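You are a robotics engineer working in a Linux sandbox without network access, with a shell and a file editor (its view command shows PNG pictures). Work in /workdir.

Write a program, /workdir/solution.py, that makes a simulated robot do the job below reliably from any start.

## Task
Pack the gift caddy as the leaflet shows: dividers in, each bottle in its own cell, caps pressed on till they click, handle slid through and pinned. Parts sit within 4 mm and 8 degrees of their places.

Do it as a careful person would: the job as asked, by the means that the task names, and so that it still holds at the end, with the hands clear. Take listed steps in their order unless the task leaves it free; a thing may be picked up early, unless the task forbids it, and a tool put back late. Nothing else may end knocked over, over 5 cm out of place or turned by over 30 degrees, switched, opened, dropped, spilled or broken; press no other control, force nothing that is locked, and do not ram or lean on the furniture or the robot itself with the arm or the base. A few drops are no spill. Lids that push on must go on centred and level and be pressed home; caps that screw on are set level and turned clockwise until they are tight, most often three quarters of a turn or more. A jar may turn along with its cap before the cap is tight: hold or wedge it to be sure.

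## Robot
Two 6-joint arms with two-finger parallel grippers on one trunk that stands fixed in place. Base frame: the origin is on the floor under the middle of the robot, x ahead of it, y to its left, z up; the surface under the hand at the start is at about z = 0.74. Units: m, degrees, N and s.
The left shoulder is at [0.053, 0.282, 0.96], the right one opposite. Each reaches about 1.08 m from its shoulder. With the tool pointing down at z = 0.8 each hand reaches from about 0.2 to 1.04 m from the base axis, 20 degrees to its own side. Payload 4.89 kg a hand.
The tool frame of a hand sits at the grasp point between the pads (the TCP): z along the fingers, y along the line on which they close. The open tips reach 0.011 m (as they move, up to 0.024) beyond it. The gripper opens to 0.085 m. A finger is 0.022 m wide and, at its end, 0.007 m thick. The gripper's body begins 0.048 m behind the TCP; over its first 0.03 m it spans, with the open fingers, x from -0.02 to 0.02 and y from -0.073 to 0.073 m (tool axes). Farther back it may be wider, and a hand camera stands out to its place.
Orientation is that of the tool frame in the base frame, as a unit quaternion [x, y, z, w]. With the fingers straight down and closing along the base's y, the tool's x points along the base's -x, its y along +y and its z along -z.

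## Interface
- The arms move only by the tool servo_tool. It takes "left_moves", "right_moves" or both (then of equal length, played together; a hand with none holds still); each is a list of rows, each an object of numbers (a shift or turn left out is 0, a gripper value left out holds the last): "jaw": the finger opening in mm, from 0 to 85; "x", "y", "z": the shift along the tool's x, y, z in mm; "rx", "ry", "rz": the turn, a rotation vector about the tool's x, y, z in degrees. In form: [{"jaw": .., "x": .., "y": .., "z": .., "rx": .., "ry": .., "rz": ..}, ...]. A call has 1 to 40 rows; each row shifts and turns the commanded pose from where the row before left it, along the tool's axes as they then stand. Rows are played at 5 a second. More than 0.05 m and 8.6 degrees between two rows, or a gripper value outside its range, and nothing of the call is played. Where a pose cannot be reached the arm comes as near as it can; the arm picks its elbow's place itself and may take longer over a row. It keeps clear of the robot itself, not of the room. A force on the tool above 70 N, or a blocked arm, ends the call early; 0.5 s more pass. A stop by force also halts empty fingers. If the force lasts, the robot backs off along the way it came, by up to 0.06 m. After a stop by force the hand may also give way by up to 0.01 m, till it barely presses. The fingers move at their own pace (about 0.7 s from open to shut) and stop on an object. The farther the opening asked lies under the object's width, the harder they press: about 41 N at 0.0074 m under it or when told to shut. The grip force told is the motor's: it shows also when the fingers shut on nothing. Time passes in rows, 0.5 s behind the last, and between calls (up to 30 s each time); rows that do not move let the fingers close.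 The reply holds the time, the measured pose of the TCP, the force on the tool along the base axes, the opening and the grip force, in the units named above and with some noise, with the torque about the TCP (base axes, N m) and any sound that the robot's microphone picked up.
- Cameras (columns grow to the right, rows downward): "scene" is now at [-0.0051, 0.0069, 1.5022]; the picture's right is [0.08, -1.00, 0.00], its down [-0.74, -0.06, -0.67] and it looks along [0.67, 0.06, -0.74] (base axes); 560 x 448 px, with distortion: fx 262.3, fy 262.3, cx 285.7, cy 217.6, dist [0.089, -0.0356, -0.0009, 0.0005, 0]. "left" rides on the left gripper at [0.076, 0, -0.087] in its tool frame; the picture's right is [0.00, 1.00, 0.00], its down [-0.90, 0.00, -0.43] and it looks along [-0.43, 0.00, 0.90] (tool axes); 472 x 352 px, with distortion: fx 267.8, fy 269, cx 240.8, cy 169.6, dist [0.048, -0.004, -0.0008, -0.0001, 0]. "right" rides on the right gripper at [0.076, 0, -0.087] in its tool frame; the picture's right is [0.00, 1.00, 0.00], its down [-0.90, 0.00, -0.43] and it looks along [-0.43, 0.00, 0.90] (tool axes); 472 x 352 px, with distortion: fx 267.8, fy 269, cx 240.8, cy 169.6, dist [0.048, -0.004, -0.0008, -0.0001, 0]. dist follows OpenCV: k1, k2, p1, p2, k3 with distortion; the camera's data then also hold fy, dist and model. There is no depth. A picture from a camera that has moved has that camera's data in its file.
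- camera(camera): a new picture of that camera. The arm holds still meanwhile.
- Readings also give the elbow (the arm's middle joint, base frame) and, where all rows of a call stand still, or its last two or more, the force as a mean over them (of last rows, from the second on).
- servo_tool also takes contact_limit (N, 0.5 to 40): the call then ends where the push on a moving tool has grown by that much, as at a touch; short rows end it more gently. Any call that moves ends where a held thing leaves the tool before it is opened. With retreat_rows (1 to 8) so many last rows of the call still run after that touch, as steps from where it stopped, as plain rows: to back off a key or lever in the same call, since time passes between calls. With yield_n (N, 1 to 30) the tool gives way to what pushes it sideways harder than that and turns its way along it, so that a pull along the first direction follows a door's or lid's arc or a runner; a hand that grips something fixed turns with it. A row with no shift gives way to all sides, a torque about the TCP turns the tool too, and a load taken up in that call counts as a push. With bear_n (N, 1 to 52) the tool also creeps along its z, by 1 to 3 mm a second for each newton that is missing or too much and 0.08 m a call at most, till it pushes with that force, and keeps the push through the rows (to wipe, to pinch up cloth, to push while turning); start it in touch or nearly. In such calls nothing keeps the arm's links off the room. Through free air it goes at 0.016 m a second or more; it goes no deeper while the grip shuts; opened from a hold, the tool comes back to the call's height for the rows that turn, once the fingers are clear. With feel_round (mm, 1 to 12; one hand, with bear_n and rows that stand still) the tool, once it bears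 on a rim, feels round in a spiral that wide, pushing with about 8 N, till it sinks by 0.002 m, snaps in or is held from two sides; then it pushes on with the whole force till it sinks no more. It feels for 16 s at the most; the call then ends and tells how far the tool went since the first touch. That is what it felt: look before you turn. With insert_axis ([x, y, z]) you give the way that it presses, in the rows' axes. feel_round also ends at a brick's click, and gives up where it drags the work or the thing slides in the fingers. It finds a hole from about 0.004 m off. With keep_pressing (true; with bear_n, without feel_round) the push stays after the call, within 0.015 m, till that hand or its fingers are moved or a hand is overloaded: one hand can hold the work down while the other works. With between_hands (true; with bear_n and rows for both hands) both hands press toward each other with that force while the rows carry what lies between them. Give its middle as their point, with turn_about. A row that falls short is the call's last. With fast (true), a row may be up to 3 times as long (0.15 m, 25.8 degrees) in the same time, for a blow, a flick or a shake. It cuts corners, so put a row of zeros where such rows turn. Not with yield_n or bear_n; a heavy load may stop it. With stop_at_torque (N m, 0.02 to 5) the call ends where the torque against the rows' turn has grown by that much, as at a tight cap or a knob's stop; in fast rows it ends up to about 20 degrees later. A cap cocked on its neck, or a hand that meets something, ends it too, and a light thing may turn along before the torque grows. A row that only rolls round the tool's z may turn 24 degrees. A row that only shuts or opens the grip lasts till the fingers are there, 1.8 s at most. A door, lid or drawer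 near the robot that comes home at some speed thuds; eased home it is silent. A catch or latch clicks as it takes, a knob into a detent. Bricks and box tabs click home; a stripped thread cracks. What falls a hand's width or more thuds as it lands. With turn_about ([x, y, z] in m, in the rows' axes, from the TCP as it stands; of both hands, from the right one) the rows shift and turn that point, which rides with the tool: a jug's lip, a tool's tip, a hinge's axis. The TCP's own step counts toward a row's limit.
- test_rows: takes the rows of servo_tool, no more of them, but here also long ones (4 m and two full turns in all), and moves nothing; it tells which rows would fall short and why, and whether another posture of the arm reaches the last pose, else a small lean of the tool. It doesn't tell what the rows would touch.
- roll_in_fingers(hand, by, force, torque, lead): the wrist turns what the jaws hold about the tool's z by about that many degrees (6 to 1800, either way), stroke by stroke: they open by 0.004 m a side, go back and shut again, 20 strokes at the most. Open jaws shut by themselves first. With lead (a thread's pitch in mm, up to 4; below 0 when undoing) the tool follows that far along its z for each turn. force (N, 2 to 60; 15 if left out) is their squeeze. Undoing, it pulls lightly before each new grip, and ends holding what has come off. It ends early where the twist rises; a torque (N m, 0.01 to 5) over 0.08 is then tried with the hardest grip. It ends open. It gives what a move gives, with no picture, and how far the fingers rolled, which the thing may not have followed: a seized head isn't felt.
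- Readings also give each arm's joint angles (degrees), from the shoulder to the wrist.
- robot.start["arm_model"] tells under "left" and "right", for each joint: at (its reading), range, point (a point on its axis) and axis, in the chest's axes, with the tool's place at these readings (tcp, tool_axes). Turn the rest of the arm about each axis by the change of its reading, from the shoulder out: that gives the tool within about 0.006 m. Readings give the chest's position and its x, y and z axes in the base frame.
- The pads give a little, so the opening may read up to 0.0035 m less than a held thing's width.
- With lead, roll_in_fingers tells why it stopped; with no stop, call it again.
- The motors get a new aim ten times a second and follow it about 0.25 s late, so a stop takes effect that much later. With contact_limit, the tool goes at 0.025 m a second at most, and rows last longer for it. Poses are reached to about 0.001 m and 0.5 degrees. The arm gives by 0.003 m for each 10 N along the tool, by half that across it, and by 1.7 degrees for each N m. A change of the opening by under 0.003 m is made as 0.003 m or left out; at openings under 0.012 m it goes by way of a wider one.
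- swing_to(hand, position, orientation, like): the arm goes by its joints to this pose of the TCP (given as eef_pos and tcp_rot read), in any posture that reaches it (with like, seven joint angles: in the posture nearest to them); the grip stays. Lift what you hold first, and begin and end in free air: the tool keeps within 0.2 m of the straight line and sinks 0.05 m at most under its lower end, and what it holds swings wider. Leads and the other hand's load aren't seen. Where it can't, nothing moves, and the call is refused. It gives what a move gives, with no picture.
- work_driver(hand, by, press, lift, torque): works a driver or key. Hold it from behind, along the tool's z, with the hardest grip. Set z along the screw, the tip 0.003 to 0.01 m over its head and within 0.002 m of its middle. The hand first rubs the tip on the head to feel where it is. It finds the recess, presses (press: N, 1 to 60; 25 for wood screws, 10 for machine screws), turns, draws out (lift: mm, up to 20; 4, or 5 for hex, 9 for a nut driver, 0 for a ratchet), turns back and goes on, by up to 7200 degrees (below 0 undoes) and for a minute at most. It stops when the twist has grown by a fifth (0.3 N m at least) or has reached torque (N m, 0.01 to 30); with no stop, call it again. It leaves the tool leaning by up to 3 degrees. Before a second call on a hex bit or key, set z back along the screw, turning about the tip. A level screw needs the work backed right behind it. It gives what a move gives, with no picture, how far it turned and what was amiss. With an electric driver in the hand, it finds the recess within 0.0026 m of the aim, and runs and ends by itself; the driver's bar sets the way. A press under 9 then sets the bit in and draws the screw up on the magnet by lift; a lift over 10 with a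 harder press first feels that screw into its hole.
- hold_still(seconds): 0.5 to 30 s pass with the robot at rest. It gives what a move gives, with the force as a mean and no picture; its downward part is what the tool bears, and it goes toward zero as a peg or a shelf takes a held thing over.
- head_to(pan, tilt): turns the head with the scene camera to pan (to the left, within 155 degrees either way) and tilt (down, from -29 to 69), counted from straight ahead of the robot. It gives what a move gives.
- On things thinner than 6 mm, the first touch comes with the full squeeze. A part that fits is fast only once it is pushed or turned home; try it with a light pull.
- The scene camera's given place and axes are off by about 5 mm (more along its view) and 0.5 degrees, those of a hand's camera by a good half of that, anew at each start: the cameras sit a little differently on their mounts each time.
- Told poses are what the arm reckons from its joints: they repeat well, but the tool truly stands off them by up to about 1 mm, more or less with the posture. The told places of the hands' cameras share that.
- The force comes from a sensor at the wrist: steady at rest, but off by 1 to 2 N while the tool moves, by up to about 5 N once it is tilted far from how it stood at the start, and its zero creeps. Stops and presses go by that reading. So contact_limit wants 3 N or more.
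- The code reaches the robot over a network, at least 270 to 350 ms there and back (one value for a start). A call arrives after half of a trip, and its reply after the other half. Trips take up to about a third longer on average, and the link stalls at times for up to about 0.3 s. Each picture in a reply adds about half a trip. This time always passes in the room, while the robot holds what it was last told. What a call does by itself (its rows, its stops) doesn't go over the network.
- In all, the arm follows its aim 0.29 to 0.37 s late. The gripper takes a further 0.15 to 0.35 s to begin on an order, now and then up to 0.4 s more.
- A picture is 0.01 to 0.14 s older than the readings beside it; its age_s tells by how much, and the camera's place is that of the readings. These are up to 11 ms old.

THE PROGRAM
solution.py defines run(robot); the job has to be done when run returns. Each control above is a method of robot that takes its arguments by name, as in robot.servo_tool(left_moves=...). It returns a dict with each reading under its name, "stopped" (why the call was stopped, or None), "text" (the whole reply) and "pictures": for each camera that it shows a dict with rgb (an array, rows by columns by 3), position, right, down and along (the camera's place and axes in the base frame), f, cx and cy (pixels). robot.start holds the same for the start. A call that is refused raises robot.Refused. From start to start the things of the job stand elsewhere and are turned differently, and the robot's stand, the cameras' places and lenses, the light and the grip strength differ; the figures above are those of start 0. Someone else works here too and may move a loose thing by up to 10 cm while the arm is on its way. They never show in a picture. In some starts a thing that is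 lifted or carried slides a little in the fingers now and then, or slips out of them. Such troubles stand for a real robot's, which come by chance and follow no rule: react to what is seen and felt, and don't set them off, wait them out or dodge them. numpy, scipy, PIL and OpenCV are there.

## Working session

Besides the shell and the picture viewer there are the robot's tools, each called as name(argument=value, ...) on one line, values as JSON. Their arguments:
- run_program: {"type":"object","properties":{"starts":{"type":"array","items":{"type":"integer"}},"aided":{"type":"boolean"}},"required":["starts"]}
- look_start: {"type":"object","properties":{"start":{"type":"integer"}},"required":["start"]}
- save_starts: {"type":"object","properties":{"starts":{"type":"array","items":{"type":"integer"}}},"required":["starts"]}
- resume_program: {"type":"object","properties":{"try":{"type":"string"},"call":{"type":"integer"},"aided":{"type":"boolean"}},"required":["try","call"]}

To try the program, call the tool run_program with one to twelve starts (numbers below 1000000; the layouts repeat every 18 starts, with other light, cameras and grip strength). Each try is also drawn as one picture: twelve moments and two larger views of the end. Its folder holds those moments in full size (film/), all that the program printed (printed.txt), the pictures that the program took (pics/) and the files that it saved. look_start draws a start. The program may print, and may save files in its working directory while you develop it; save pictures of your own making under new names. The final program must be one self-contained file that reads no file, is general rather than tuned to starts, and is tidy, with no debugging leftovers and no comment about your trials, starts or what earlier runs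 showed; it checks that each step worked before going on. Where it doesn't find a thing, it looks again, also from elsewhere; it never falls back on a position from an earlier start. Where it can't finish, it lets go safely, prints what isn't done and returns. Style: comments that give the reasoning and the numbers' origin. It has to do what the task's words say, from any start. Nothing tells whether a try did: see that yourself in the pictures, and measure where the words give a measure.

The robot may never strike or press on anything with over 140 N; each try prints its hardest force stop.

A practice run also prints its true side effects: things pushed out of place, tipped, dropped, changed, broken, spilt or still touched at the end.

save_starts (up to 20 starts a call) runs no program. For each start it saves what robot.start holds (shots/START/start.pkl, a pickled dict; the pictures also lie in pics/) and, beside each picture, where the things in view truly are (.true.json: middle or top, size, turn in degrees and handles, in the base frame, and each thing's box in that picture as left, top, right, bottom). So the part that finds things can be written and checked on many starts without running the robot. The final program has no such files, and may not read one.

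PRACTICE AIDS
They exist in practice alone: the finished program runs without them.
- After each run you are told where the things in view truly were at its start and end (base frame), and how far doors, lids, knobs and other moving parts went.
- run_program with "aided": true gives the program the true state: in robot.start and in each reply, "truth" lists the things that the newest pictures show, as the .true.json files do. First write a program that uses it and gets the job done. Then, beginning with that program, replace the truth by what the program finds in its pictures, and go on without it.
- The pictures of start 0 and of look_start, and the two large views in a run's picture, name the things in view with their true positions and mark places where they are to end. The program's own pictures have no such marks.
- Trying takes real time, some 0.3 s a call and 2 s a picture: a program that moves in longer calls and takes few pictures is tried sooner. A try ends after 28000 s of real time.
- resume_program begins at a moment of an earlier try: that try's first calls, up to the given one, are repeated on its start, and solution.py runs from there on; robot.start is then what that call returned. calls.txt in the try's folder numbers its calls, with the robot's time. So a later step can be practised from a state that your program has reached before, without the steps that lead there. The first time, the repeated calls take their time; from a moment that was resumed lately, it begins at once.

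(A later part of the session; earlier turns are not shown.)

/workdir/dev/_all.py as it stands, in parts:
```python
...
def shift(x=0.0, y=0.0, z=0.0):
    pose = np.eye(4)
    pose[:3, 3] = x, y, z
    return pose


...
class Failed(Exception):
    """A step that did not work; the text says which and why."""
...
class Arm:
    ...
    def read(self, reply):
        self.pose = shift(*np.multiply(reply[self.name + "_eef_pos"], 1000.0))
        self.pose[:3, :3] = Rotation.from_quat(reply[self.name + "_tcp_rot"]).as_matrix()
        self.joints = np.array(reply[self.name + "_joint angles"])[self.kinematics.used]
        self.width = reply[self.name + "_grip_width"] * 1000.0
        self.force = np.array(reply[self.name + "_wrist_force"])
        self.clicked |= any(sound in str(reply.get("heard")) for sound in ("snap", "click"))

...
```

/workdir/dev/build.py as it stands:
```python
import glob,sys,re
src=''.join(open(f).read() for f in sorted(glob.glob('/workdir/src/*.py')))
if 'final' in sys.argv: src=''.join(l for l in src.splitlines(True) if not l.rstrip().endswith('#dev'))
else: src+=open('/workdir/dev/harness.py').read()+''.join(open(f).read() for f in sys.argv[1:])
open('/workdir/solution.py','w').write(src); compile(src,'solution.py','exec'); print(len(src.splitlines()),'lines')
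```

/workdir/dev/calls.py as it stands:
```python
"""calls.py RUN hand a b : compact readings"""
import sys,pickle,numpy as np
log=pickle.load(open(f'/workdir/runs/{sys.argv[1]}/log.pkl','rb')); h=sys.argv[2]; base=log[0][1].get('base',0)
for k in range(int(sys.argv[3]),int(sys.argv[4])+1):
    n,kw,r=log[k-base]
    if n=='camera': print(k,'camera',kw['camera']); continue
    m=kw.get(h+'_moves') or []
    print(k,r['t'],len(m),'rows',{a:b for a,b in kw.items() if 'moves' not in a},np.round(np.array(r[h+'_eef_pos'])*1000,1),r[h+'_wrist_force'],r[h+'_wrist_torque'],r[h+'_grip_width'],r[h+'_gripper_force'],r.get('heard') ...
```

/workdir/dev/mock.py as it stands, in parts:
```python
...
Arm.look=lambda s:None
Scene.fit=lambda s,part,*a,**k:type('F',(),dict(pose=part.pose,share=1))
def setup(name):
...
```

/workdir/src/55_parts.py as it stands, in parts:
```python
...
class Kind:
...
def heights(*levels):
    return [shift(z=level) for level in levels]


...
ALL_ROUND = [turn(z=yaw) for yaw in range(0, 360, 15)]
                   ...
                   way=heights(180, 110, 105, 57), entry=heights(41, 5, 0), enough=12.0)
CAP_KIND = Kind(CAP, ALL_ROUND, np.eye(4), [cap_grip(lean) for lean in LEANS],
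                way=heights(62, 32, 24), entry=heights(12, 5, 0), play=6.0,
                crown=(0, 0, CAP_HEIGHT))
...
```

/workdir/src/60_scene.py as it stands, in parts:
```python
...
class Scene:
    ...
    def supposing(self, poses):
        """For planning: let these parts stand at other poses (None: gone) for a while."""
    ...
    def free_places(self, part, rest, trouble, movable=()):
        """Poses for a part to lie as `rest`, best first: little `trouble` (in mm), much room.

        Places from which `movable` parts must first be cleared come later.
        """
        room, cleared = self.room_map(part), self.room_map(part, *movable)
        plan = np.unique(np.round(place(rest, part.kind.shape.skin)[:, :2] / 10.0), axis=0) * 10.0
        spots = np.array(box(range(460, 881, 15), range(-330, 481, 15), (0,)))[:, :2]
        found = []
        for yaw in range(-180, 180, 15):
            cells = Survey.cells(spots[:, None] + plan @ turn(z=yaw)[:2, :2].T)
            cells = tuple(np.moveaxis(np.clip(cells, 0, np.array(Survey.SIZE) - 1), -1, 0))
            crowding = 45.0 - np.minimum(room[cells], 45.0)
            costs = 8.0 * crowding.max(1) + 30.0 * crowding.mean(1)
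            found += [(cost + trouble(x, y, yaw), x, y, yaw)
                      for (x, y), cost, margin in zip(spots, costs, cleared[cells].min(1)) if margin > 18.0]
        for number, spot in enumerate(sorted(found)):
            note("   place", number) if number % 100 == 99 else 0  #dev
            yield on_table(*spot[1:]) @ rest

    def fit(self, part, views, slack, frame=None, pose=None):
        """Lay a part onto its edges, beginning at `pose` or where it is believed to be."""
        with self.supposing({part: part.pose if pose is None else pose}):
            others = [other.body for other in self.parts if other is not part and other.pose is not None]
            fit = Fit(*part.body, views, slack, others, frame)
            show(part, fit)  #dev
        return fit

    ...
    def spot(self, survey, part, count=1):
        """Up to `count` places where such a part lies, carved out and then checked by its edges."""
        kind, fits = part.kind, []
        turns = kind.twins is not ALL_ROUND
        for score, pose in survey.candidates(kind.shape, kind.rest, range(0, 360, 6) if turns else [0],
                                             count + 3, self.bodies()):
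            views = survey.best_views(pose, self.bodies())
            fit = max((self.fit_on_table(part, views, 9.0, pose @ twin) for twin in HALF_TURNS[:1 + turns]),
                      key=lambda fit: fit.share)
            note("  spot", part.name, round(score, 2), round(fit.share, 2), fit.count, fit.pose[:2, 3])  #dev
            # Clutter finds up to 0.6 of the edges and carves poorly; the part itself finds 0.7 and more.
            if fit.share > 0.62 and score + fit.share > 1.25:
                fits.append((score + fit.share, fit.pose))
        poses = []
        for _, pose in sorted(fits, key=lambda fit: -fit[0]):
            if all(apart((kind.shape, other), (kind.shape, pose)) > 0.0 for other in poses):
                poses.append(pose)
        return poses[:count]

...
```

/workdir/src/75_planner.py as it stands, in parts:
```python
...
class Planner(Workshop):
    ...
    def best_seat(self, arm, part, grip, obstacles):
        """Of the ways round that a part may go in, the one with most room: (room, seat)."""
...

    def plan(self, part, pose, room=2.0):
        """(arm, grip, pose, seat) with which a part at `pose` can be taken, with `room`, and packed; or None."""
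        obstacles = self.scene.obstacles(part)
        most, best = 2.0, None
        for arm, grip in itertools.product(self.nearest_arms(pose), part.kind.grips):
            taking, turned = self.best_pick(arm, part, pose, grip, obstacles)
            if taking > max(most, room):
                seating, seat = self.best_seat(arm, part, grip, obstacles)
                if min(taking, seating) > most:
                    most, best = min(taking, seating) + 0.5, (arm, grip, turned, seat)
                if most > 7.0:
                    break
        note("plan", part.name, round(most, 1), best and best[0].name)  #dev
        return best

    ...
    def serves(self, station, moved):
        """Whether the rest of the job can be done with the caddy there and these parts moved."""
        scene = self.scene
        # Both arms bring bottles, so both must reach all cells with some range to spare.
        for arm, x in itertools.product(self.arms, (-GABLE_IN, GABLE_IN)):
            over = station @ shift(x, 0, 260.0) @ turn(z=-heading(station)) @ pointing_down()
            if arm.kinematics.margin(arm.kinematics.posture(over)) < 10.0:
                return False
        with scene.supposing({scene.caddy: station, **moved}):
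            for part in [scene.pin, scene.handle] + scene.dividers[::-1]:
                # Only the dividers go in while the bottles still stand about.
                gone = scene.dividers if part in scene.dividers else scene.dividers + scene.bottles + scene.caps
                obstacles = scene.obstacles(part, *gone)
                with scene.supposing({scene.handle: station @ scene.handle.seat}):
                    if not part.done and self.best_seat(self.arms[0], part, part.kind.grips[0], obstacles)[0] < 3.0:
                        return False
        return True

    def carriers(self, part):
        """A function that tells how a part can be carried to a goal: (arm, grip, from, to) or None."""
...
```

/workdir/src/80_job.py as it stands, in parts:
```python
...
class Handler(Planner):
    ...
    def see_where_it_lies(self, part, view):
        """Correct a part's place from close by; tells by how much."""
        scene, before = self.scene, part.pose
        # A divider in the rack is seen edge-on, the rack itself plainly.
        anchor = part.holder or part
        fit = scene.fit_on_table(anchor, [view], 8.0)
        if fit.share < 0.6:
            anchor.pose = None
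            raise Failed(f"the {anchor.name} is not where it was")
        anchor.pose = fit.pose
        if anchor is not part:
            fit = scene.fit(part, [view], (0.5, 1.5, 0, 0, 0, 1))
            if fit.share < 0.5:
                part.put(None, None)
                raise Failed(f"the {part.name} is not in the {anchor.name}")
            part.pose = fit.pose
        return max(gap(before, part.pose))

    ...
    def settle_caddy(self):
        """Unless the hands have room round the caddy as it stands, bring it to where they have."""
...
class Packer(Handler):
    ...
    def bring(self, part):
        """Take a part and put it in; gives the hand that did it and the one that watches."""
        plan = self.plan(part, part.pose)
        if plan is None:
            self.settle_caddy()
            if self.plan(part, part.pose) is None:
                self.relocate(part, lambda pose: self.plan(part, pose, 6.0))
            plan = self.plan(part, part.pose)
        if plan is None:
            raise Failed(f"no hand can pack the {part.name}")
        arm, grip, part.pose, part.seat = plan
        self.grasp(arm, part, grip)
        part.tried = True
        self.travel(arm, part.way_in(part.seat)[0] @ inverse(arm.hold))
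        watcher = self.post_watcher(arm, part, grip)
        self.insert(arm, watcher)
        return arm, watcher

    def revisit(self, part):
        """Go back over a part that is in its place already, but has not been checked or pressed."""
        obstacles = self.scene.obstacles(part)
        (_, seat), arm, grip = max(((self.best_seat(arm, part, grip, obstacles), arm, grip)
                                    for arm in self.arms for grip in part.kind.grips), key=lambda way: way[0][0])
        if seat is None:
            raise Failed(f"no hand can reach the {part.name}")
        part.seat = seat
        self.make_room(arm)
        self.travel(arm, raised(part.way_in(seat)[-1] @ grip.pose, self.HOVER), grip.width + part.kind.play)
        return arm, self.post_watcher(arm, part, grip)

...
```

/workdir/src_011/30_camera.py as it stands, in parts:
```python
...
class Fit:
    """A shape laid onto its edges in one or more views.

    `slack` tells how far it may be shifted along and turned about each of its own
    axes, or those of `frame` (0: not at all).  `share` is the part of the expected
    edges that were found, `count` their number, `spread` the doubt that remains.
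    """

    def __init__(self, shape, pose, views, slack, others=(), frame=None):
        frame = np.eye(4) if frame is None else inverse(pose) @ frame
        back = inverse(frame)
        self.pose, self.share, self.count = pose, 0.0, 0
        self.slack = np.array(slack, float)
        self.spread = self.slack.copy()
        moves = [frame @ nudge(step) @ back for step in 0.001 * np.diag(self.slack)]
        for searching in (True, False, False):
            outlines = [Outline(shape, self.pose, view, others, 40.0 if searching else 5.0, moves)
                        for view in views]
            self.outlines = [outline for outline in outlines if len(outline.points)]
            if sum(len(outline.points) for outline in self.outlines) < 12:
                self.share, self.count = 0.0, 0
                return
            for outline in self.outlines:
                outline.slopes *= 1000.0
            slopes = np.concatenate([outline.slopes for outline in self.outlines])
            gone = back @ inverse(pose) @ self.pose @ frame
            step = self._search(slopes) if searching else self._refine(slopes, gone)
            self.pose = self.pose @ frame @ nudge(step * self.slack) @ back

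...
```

View /workdir/runs/014_start32/film.png

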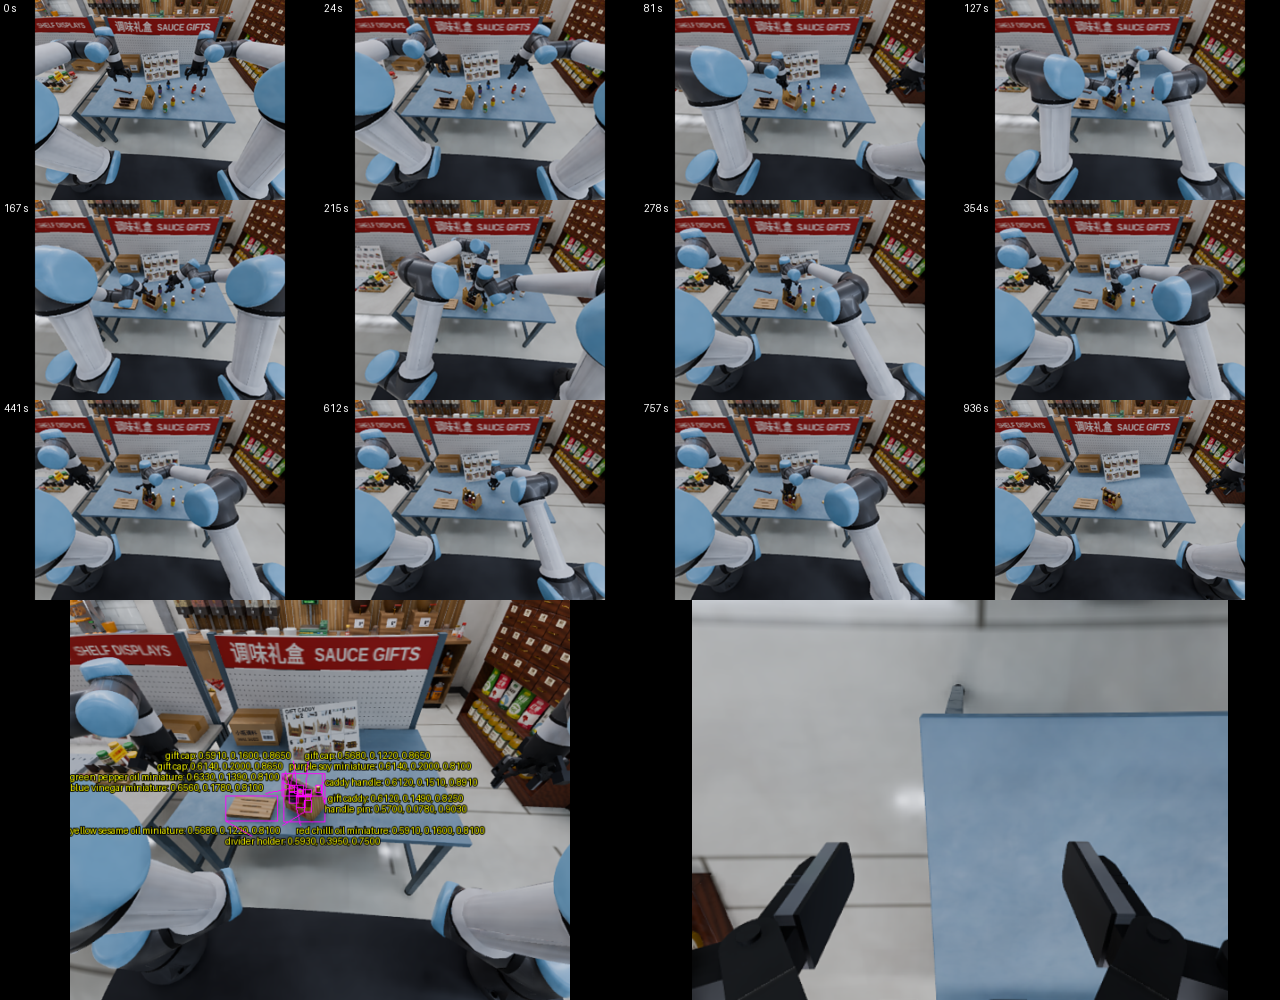

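```bash
cd /workdir && python3 - <<'E'
def sub(f,a,b):
    s=open(f).read(); assert s.count(a)==1,(f,a,s.count(a)); open(f,'w').write(s.replace(a,b))
def between(f,a,b,new):
    s=open(f).read(); i=s.index(a); j=s.index(b,i); open(f,'w').write(s[:i]+new+s[j:])
f='src/55_parts.py'
sub(f,"CAP_KIND = Kind(","# A cap is first held 25 mm to the far side, where it does not hide the bottle's mouth.\nCAP_KIND = Kind(")
sub(f,"way=heights(62, 32, 24)","way=[shift(25, 0, 64)] + heights(62, 24)")
f='src/30_camera.py'
sub(f,"""    edges that were found, `count` their number, `spread` the doubt that remains.""","""    edges that were found, `count` their number, `spread` the doubt that remains.""")
sub(f,"""            if sum(len(outline.points) for outline in self.outlines) < 12:
""","""            self.expected = sum(len(outline.points) for outline in self.outlines)
            if self.expected < 12:
""")
f='src/80_job.py'
sub(f,'''            if fit.share < 0.5:
                raise Failed(f"the {part.base.name} is not in its place")
            part.base.pose = fit.pose
''','''            # If hardly any of it is in sight, it is where it was measured when it went in.
            if fit.expected > 25:
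                if fit.share < 0.5:
                    raise Failed(f"the {part.base.name} is not in its place")
                part.base.pose = fit.pose
''')
sub(f,'''            self.settle_caddy()
            if self.plan''','''            # The full caddy weighs 13 N and is hard to hold, so it is moved only at need.
            if self.roomiest_seat(part)[0] <= 2.0:
                self.settle_caddy()
            if self.plan''')
between(f,"        obstacles = self.scene.obstacles(part)\n        (_, seat)","        if seat is None","        _, seat, arm, grip = self.roomiest_seat(part)\n")
f='src/75_planner.py'
sub(f,"    def plan(self","""    def roomiest_seat(self, part):
        \"\"\"(room, seat, arm, grip) for the best way to put a part in, wherever it comes from.\"\"\"
        obstacles = self.scene.obstacles(part)
        return max((self.best_seat(arm, part, grip, obstacles) + (arm, grip)
                    for arm in self.arms for grip in part.kind.grips), key=lambda way: way[0])

    def plan(self""")
between(f,"                obstacles = scene.obstacles(part, *gone)","        return True\n\n    def carriers",'''                # The room between the gables is the same everywhere; all else needs some to spare.
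                obstacles = scene.obstacles(part, scene.caddy, *gone)
                with scene.supposing({scene.handle: station @ scene.handle.seat}):
                    if not part.done and self.best_seat(self.arms[0], part, part.kind.grips[0], obstacles)[0] < 10.0:
                        return False
''')
f='src/60_scene.py'
sub(f,'''            if fit.share > 0.62 and score + fit.share > 1.25:
                fits.append((score + fit.share, fit.pose))''','''            if fit.share > 0.62 and score + 2.0 * fit.share > 1.9:
                fits.append((score + 2.0 * fit.share, fit.pose))''')
E
sed -n '/def serves/,/def carriers/p' src/75_planner.py | head -24; export OMP_NUM_THREADS=1 OPENBLAS_NUM_THREADS=1; (timeout 570 python3 -u dev/mock.py 011_start{1,2,3,4,5,6} > /tmp/a1 2>&1 &  sleep 3; timeout 570 python3 -u dev/mock.py 011_start{13,9,10,8} 008_start{0,7,11} > /tmp/a2 2>&1; wait); cat /tmp/a1 /tmp/a2 | cut -c1-230
```

```text
    def serves(self, station, moved):
        """Whether the rest of the job can be done with the caddy there and these parts moved."""
        scene = self.scene
        # Both arms bring bottles, so both must reach all cells with some range to spare.
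        for arm, x in itertools.product(self.arms, (-GABLE_IN, GABLE_IN)):
            over = station @ shift(x, 0, 260.0) @ turn(z=-heading(station)) @ pointing_down()
            if arm.kinematics.margin(arm.kinematics.posture(over)) < 10.0:
                return False
        with scene.supposing({scene.caddy: station, **moved}):
            for part in [scene.pin, scene.handle] + scene.dividers[::-1]:
                # Only the dividers go in while the bottles still stand about.
                gone = scene.dividers if part in scene.dividers else scene.dividers + scene.bottles + scene.caps
                # The room between the gables is the same everywhere; all else needs some to spare.
                obstacles = scene.obstacles(part, scene.caddy, *gone)
                with scene.supposing({scene.handle: station @ scene.handle.seat}):
                    if not part.done and self.best_seat(self.arms[0], part, part.kind.grips[0], obstacles)[0] < 10.0:
                        return False
        return True

    def carriers(self, part):
Traceback (most recent call last):
  File "/workdir/dev/mock.py", line 49, in <module>
    for n,step in list(enumerate(P.steps()))[1:]: t1=time.time(); step(); ts.append(time.time()-t1)
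                                                                  ~~~~^^
  File "/workdir/solution.py", line 1869, in pack
    arm, watcher = self.revisit(part) if part.holder is part.base else self.bring(part)
                                                                       ~~~~~~~~~~^^^^^^
  File "/workdir/solution.py", line 1852, in bring
    self.insert(arm, watcher)
    ~~~~~~~~~~~^^^^^^^^^^^^^^
  File "/workdir/solution.py", line 1771, in insert
    tools = self.align(arm, watcher)
  File "/workdir/solution.py", line 1716, in align
    if fit.expected > 25:
       ^^^^^^^^^^^^
AttributeError: type object 'F' has no attribute 'expected'
Traceback (most recent call last):
  File "/workdir/dev/mock.py", line 49, in <module>
    for n,step in list(enumerate(P.steps()))[1:]: t1=time.time(); step(); ts.append(time.time()-t1)
                                                                  ~~~~^^
  File "/workdir/solution.py", line 1869, in pack
    arm, watcher = self.revisit(part) if part.holder is part.base else self.bring(part)
                                                                       ~~~~~~~~~~^^^^^^
  File "/workdir/solution.py", line 1852, in bring
    self.insert(arm, watcher)
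    ~~~~~~~~~~~^^^^^^^^^^^^^^
  File "/workdir/solution.py", line 1771, in insert
    tools = self.align(arm, watcher)
  File "/workdir/solution.py", line 1716, in align
    if fit.expected > 25:
       ^^^^^^^^^^^^
AttributeError: type object 'F' has no attribute 'expected'
```

```bash
cd /workdir && sed -i "s/dict(pose=part.pose,share=1))/dict(pose=part.pose,share=1,expected=99))/" dev/mock.py; export OMP_NUM_THREADS=1 OPENBLAS_NUM_THREADS=1; (timeout 570 python3 -u dev/mock.py 011_start{1,2,3,4,5,6} > /tmp/a1 2>&1 &  sleep 3; timeout 570 python3 -u dev/mock.py 011_start{13,9,10,8} 008_start{0,7,11} > /tmp/a2 2>&1; wait); cat /tmp/a1 /tmp/a2 | cut -c1-230; python3 dev/build.py
```

```text
011_start1 ok | caddy [879. -45.] 168 -> [580. 180.] -90 moved ['blue', 'caddy'] blind [] cpu 51 (9) sim 702
011_start2 ok | caddy [536.  79.] 1 -> [550.  90.] -75 moved ['caddy', 'handle', 'pin'] blind [] cpu 65 (12) sim 696
011_start3 FAIL step 1: Failed('the red bottle cannot be brought to a better place') |    place 1499 | caddy [746. 222.] -101 -> [746. 222.] -101 moved ['green'] blind [] cpu 215 (0) sim 25
011_start4 ok | caddy [718.  99.] -32 -> [718.  99.] -32 moved ['pin'] blind [] cpu 47 (12) sim 658
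011_start5 ok | caddy [551. 186.] -160 -> [565. 180.] -150 moved ['caddy'] blind ['short divider'] cpu 67 (17) sim 650
011_start6 ok | caddy [668.  63.] -15 -> [668.  63.] -15 moved ['pin'] blind [] cpu 63 (13) sim 647
011_start13 ok | caddy [797. 221.] -48 -> [610. 150.] -135 moved ['white', 'pin', 'caddy'] blind [] cpu 54 (12) sim 702
011_start9 ok | caddy [808. 120.] 76 -> [715.  30.] -15 moved ['caddy'] blind ['short divider'] cpu 46 (12) sim 659
011_start10 ok | caddy [763.  52.] -100 -> [685.  75.] -75 moved ['cap', 'caddy', 'handle'] blind ['pin'] cpu 48 (7) sim 676
011_start8 ok | caddy [606. 237.] -98 -> [625. 150.] -30 moved ['caddy', 'pin'] blind [] cpu 54 (13) sim 679
008_start0 ok | caddy [806. 105.] 179 -> [535. 195.] -90 moved ['caddy'] blind [] cpu 47 (11) sim 668
008_start7 ok | caddy [ 882. -168.] -11 -> [700. -60.] -15 moved ['caddy'] blind [] cpu 47 (10) sim 666
008_start11 ok | caddy [830. 193.] -90 -> [ 550. -210.] -90 moved ['caddy', 'pin'] blind [] cpu 42 (11) sim 699
1994 lines
```

```bash
cd /workdir && python3 - <<'E'
def sub(f,a,b):
    s=open(f).read(); assert s.count(a)==1,(f,a,s.count(a)); open(f,'w').write(s.replace(a,b))
sub('src/60_scene.py',"        for yaw in range(-180, 180, 15):\n            cells","        for yaw in [0] if part.kind.twins is ALL_ROUND else range(-180, 180, 15):\n            cells")
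E
export OMP_NUM_THREADS=1 OPENBLAS_NUM_THREADS=1; (timeout 570 python3 -u dev/mock.py 011_start{3,1} > /tmp/a1 2>&1 &  sleep 3; timeout 570 python3 -u dev/mock.py 011_start{13,14} > /tmp/a2 2>&1; wait); cat /tmp/a1 /tmp/a2 | cut -c1-230; python3 dev/build.py
```

```text
011_start3 ok | caddy [746. 222.] -101 -> [625. -45.] -30 moved ['green', 'red', 'caddy'] blind [] cpu 81 (16) sim 710
011_start1 ok | caddy [879. -45.] 168 -> [580. 180.] -90 moved ['blue', 'caddy'] blind [] cpu 51 (8) sim 702
011_start13 ok | caddy [797. 221.] -48 -> [610. 150.] -135 moved ['white', 'pin', 'caddy'] blind [] cpu 60 (10) sim 702
011_start14 ok | caddy [621. 186.] 176 -> [610. 150.] -120 moved ['caddy'] blind [] cpu 43 (7) sim 662
1994 lines
```

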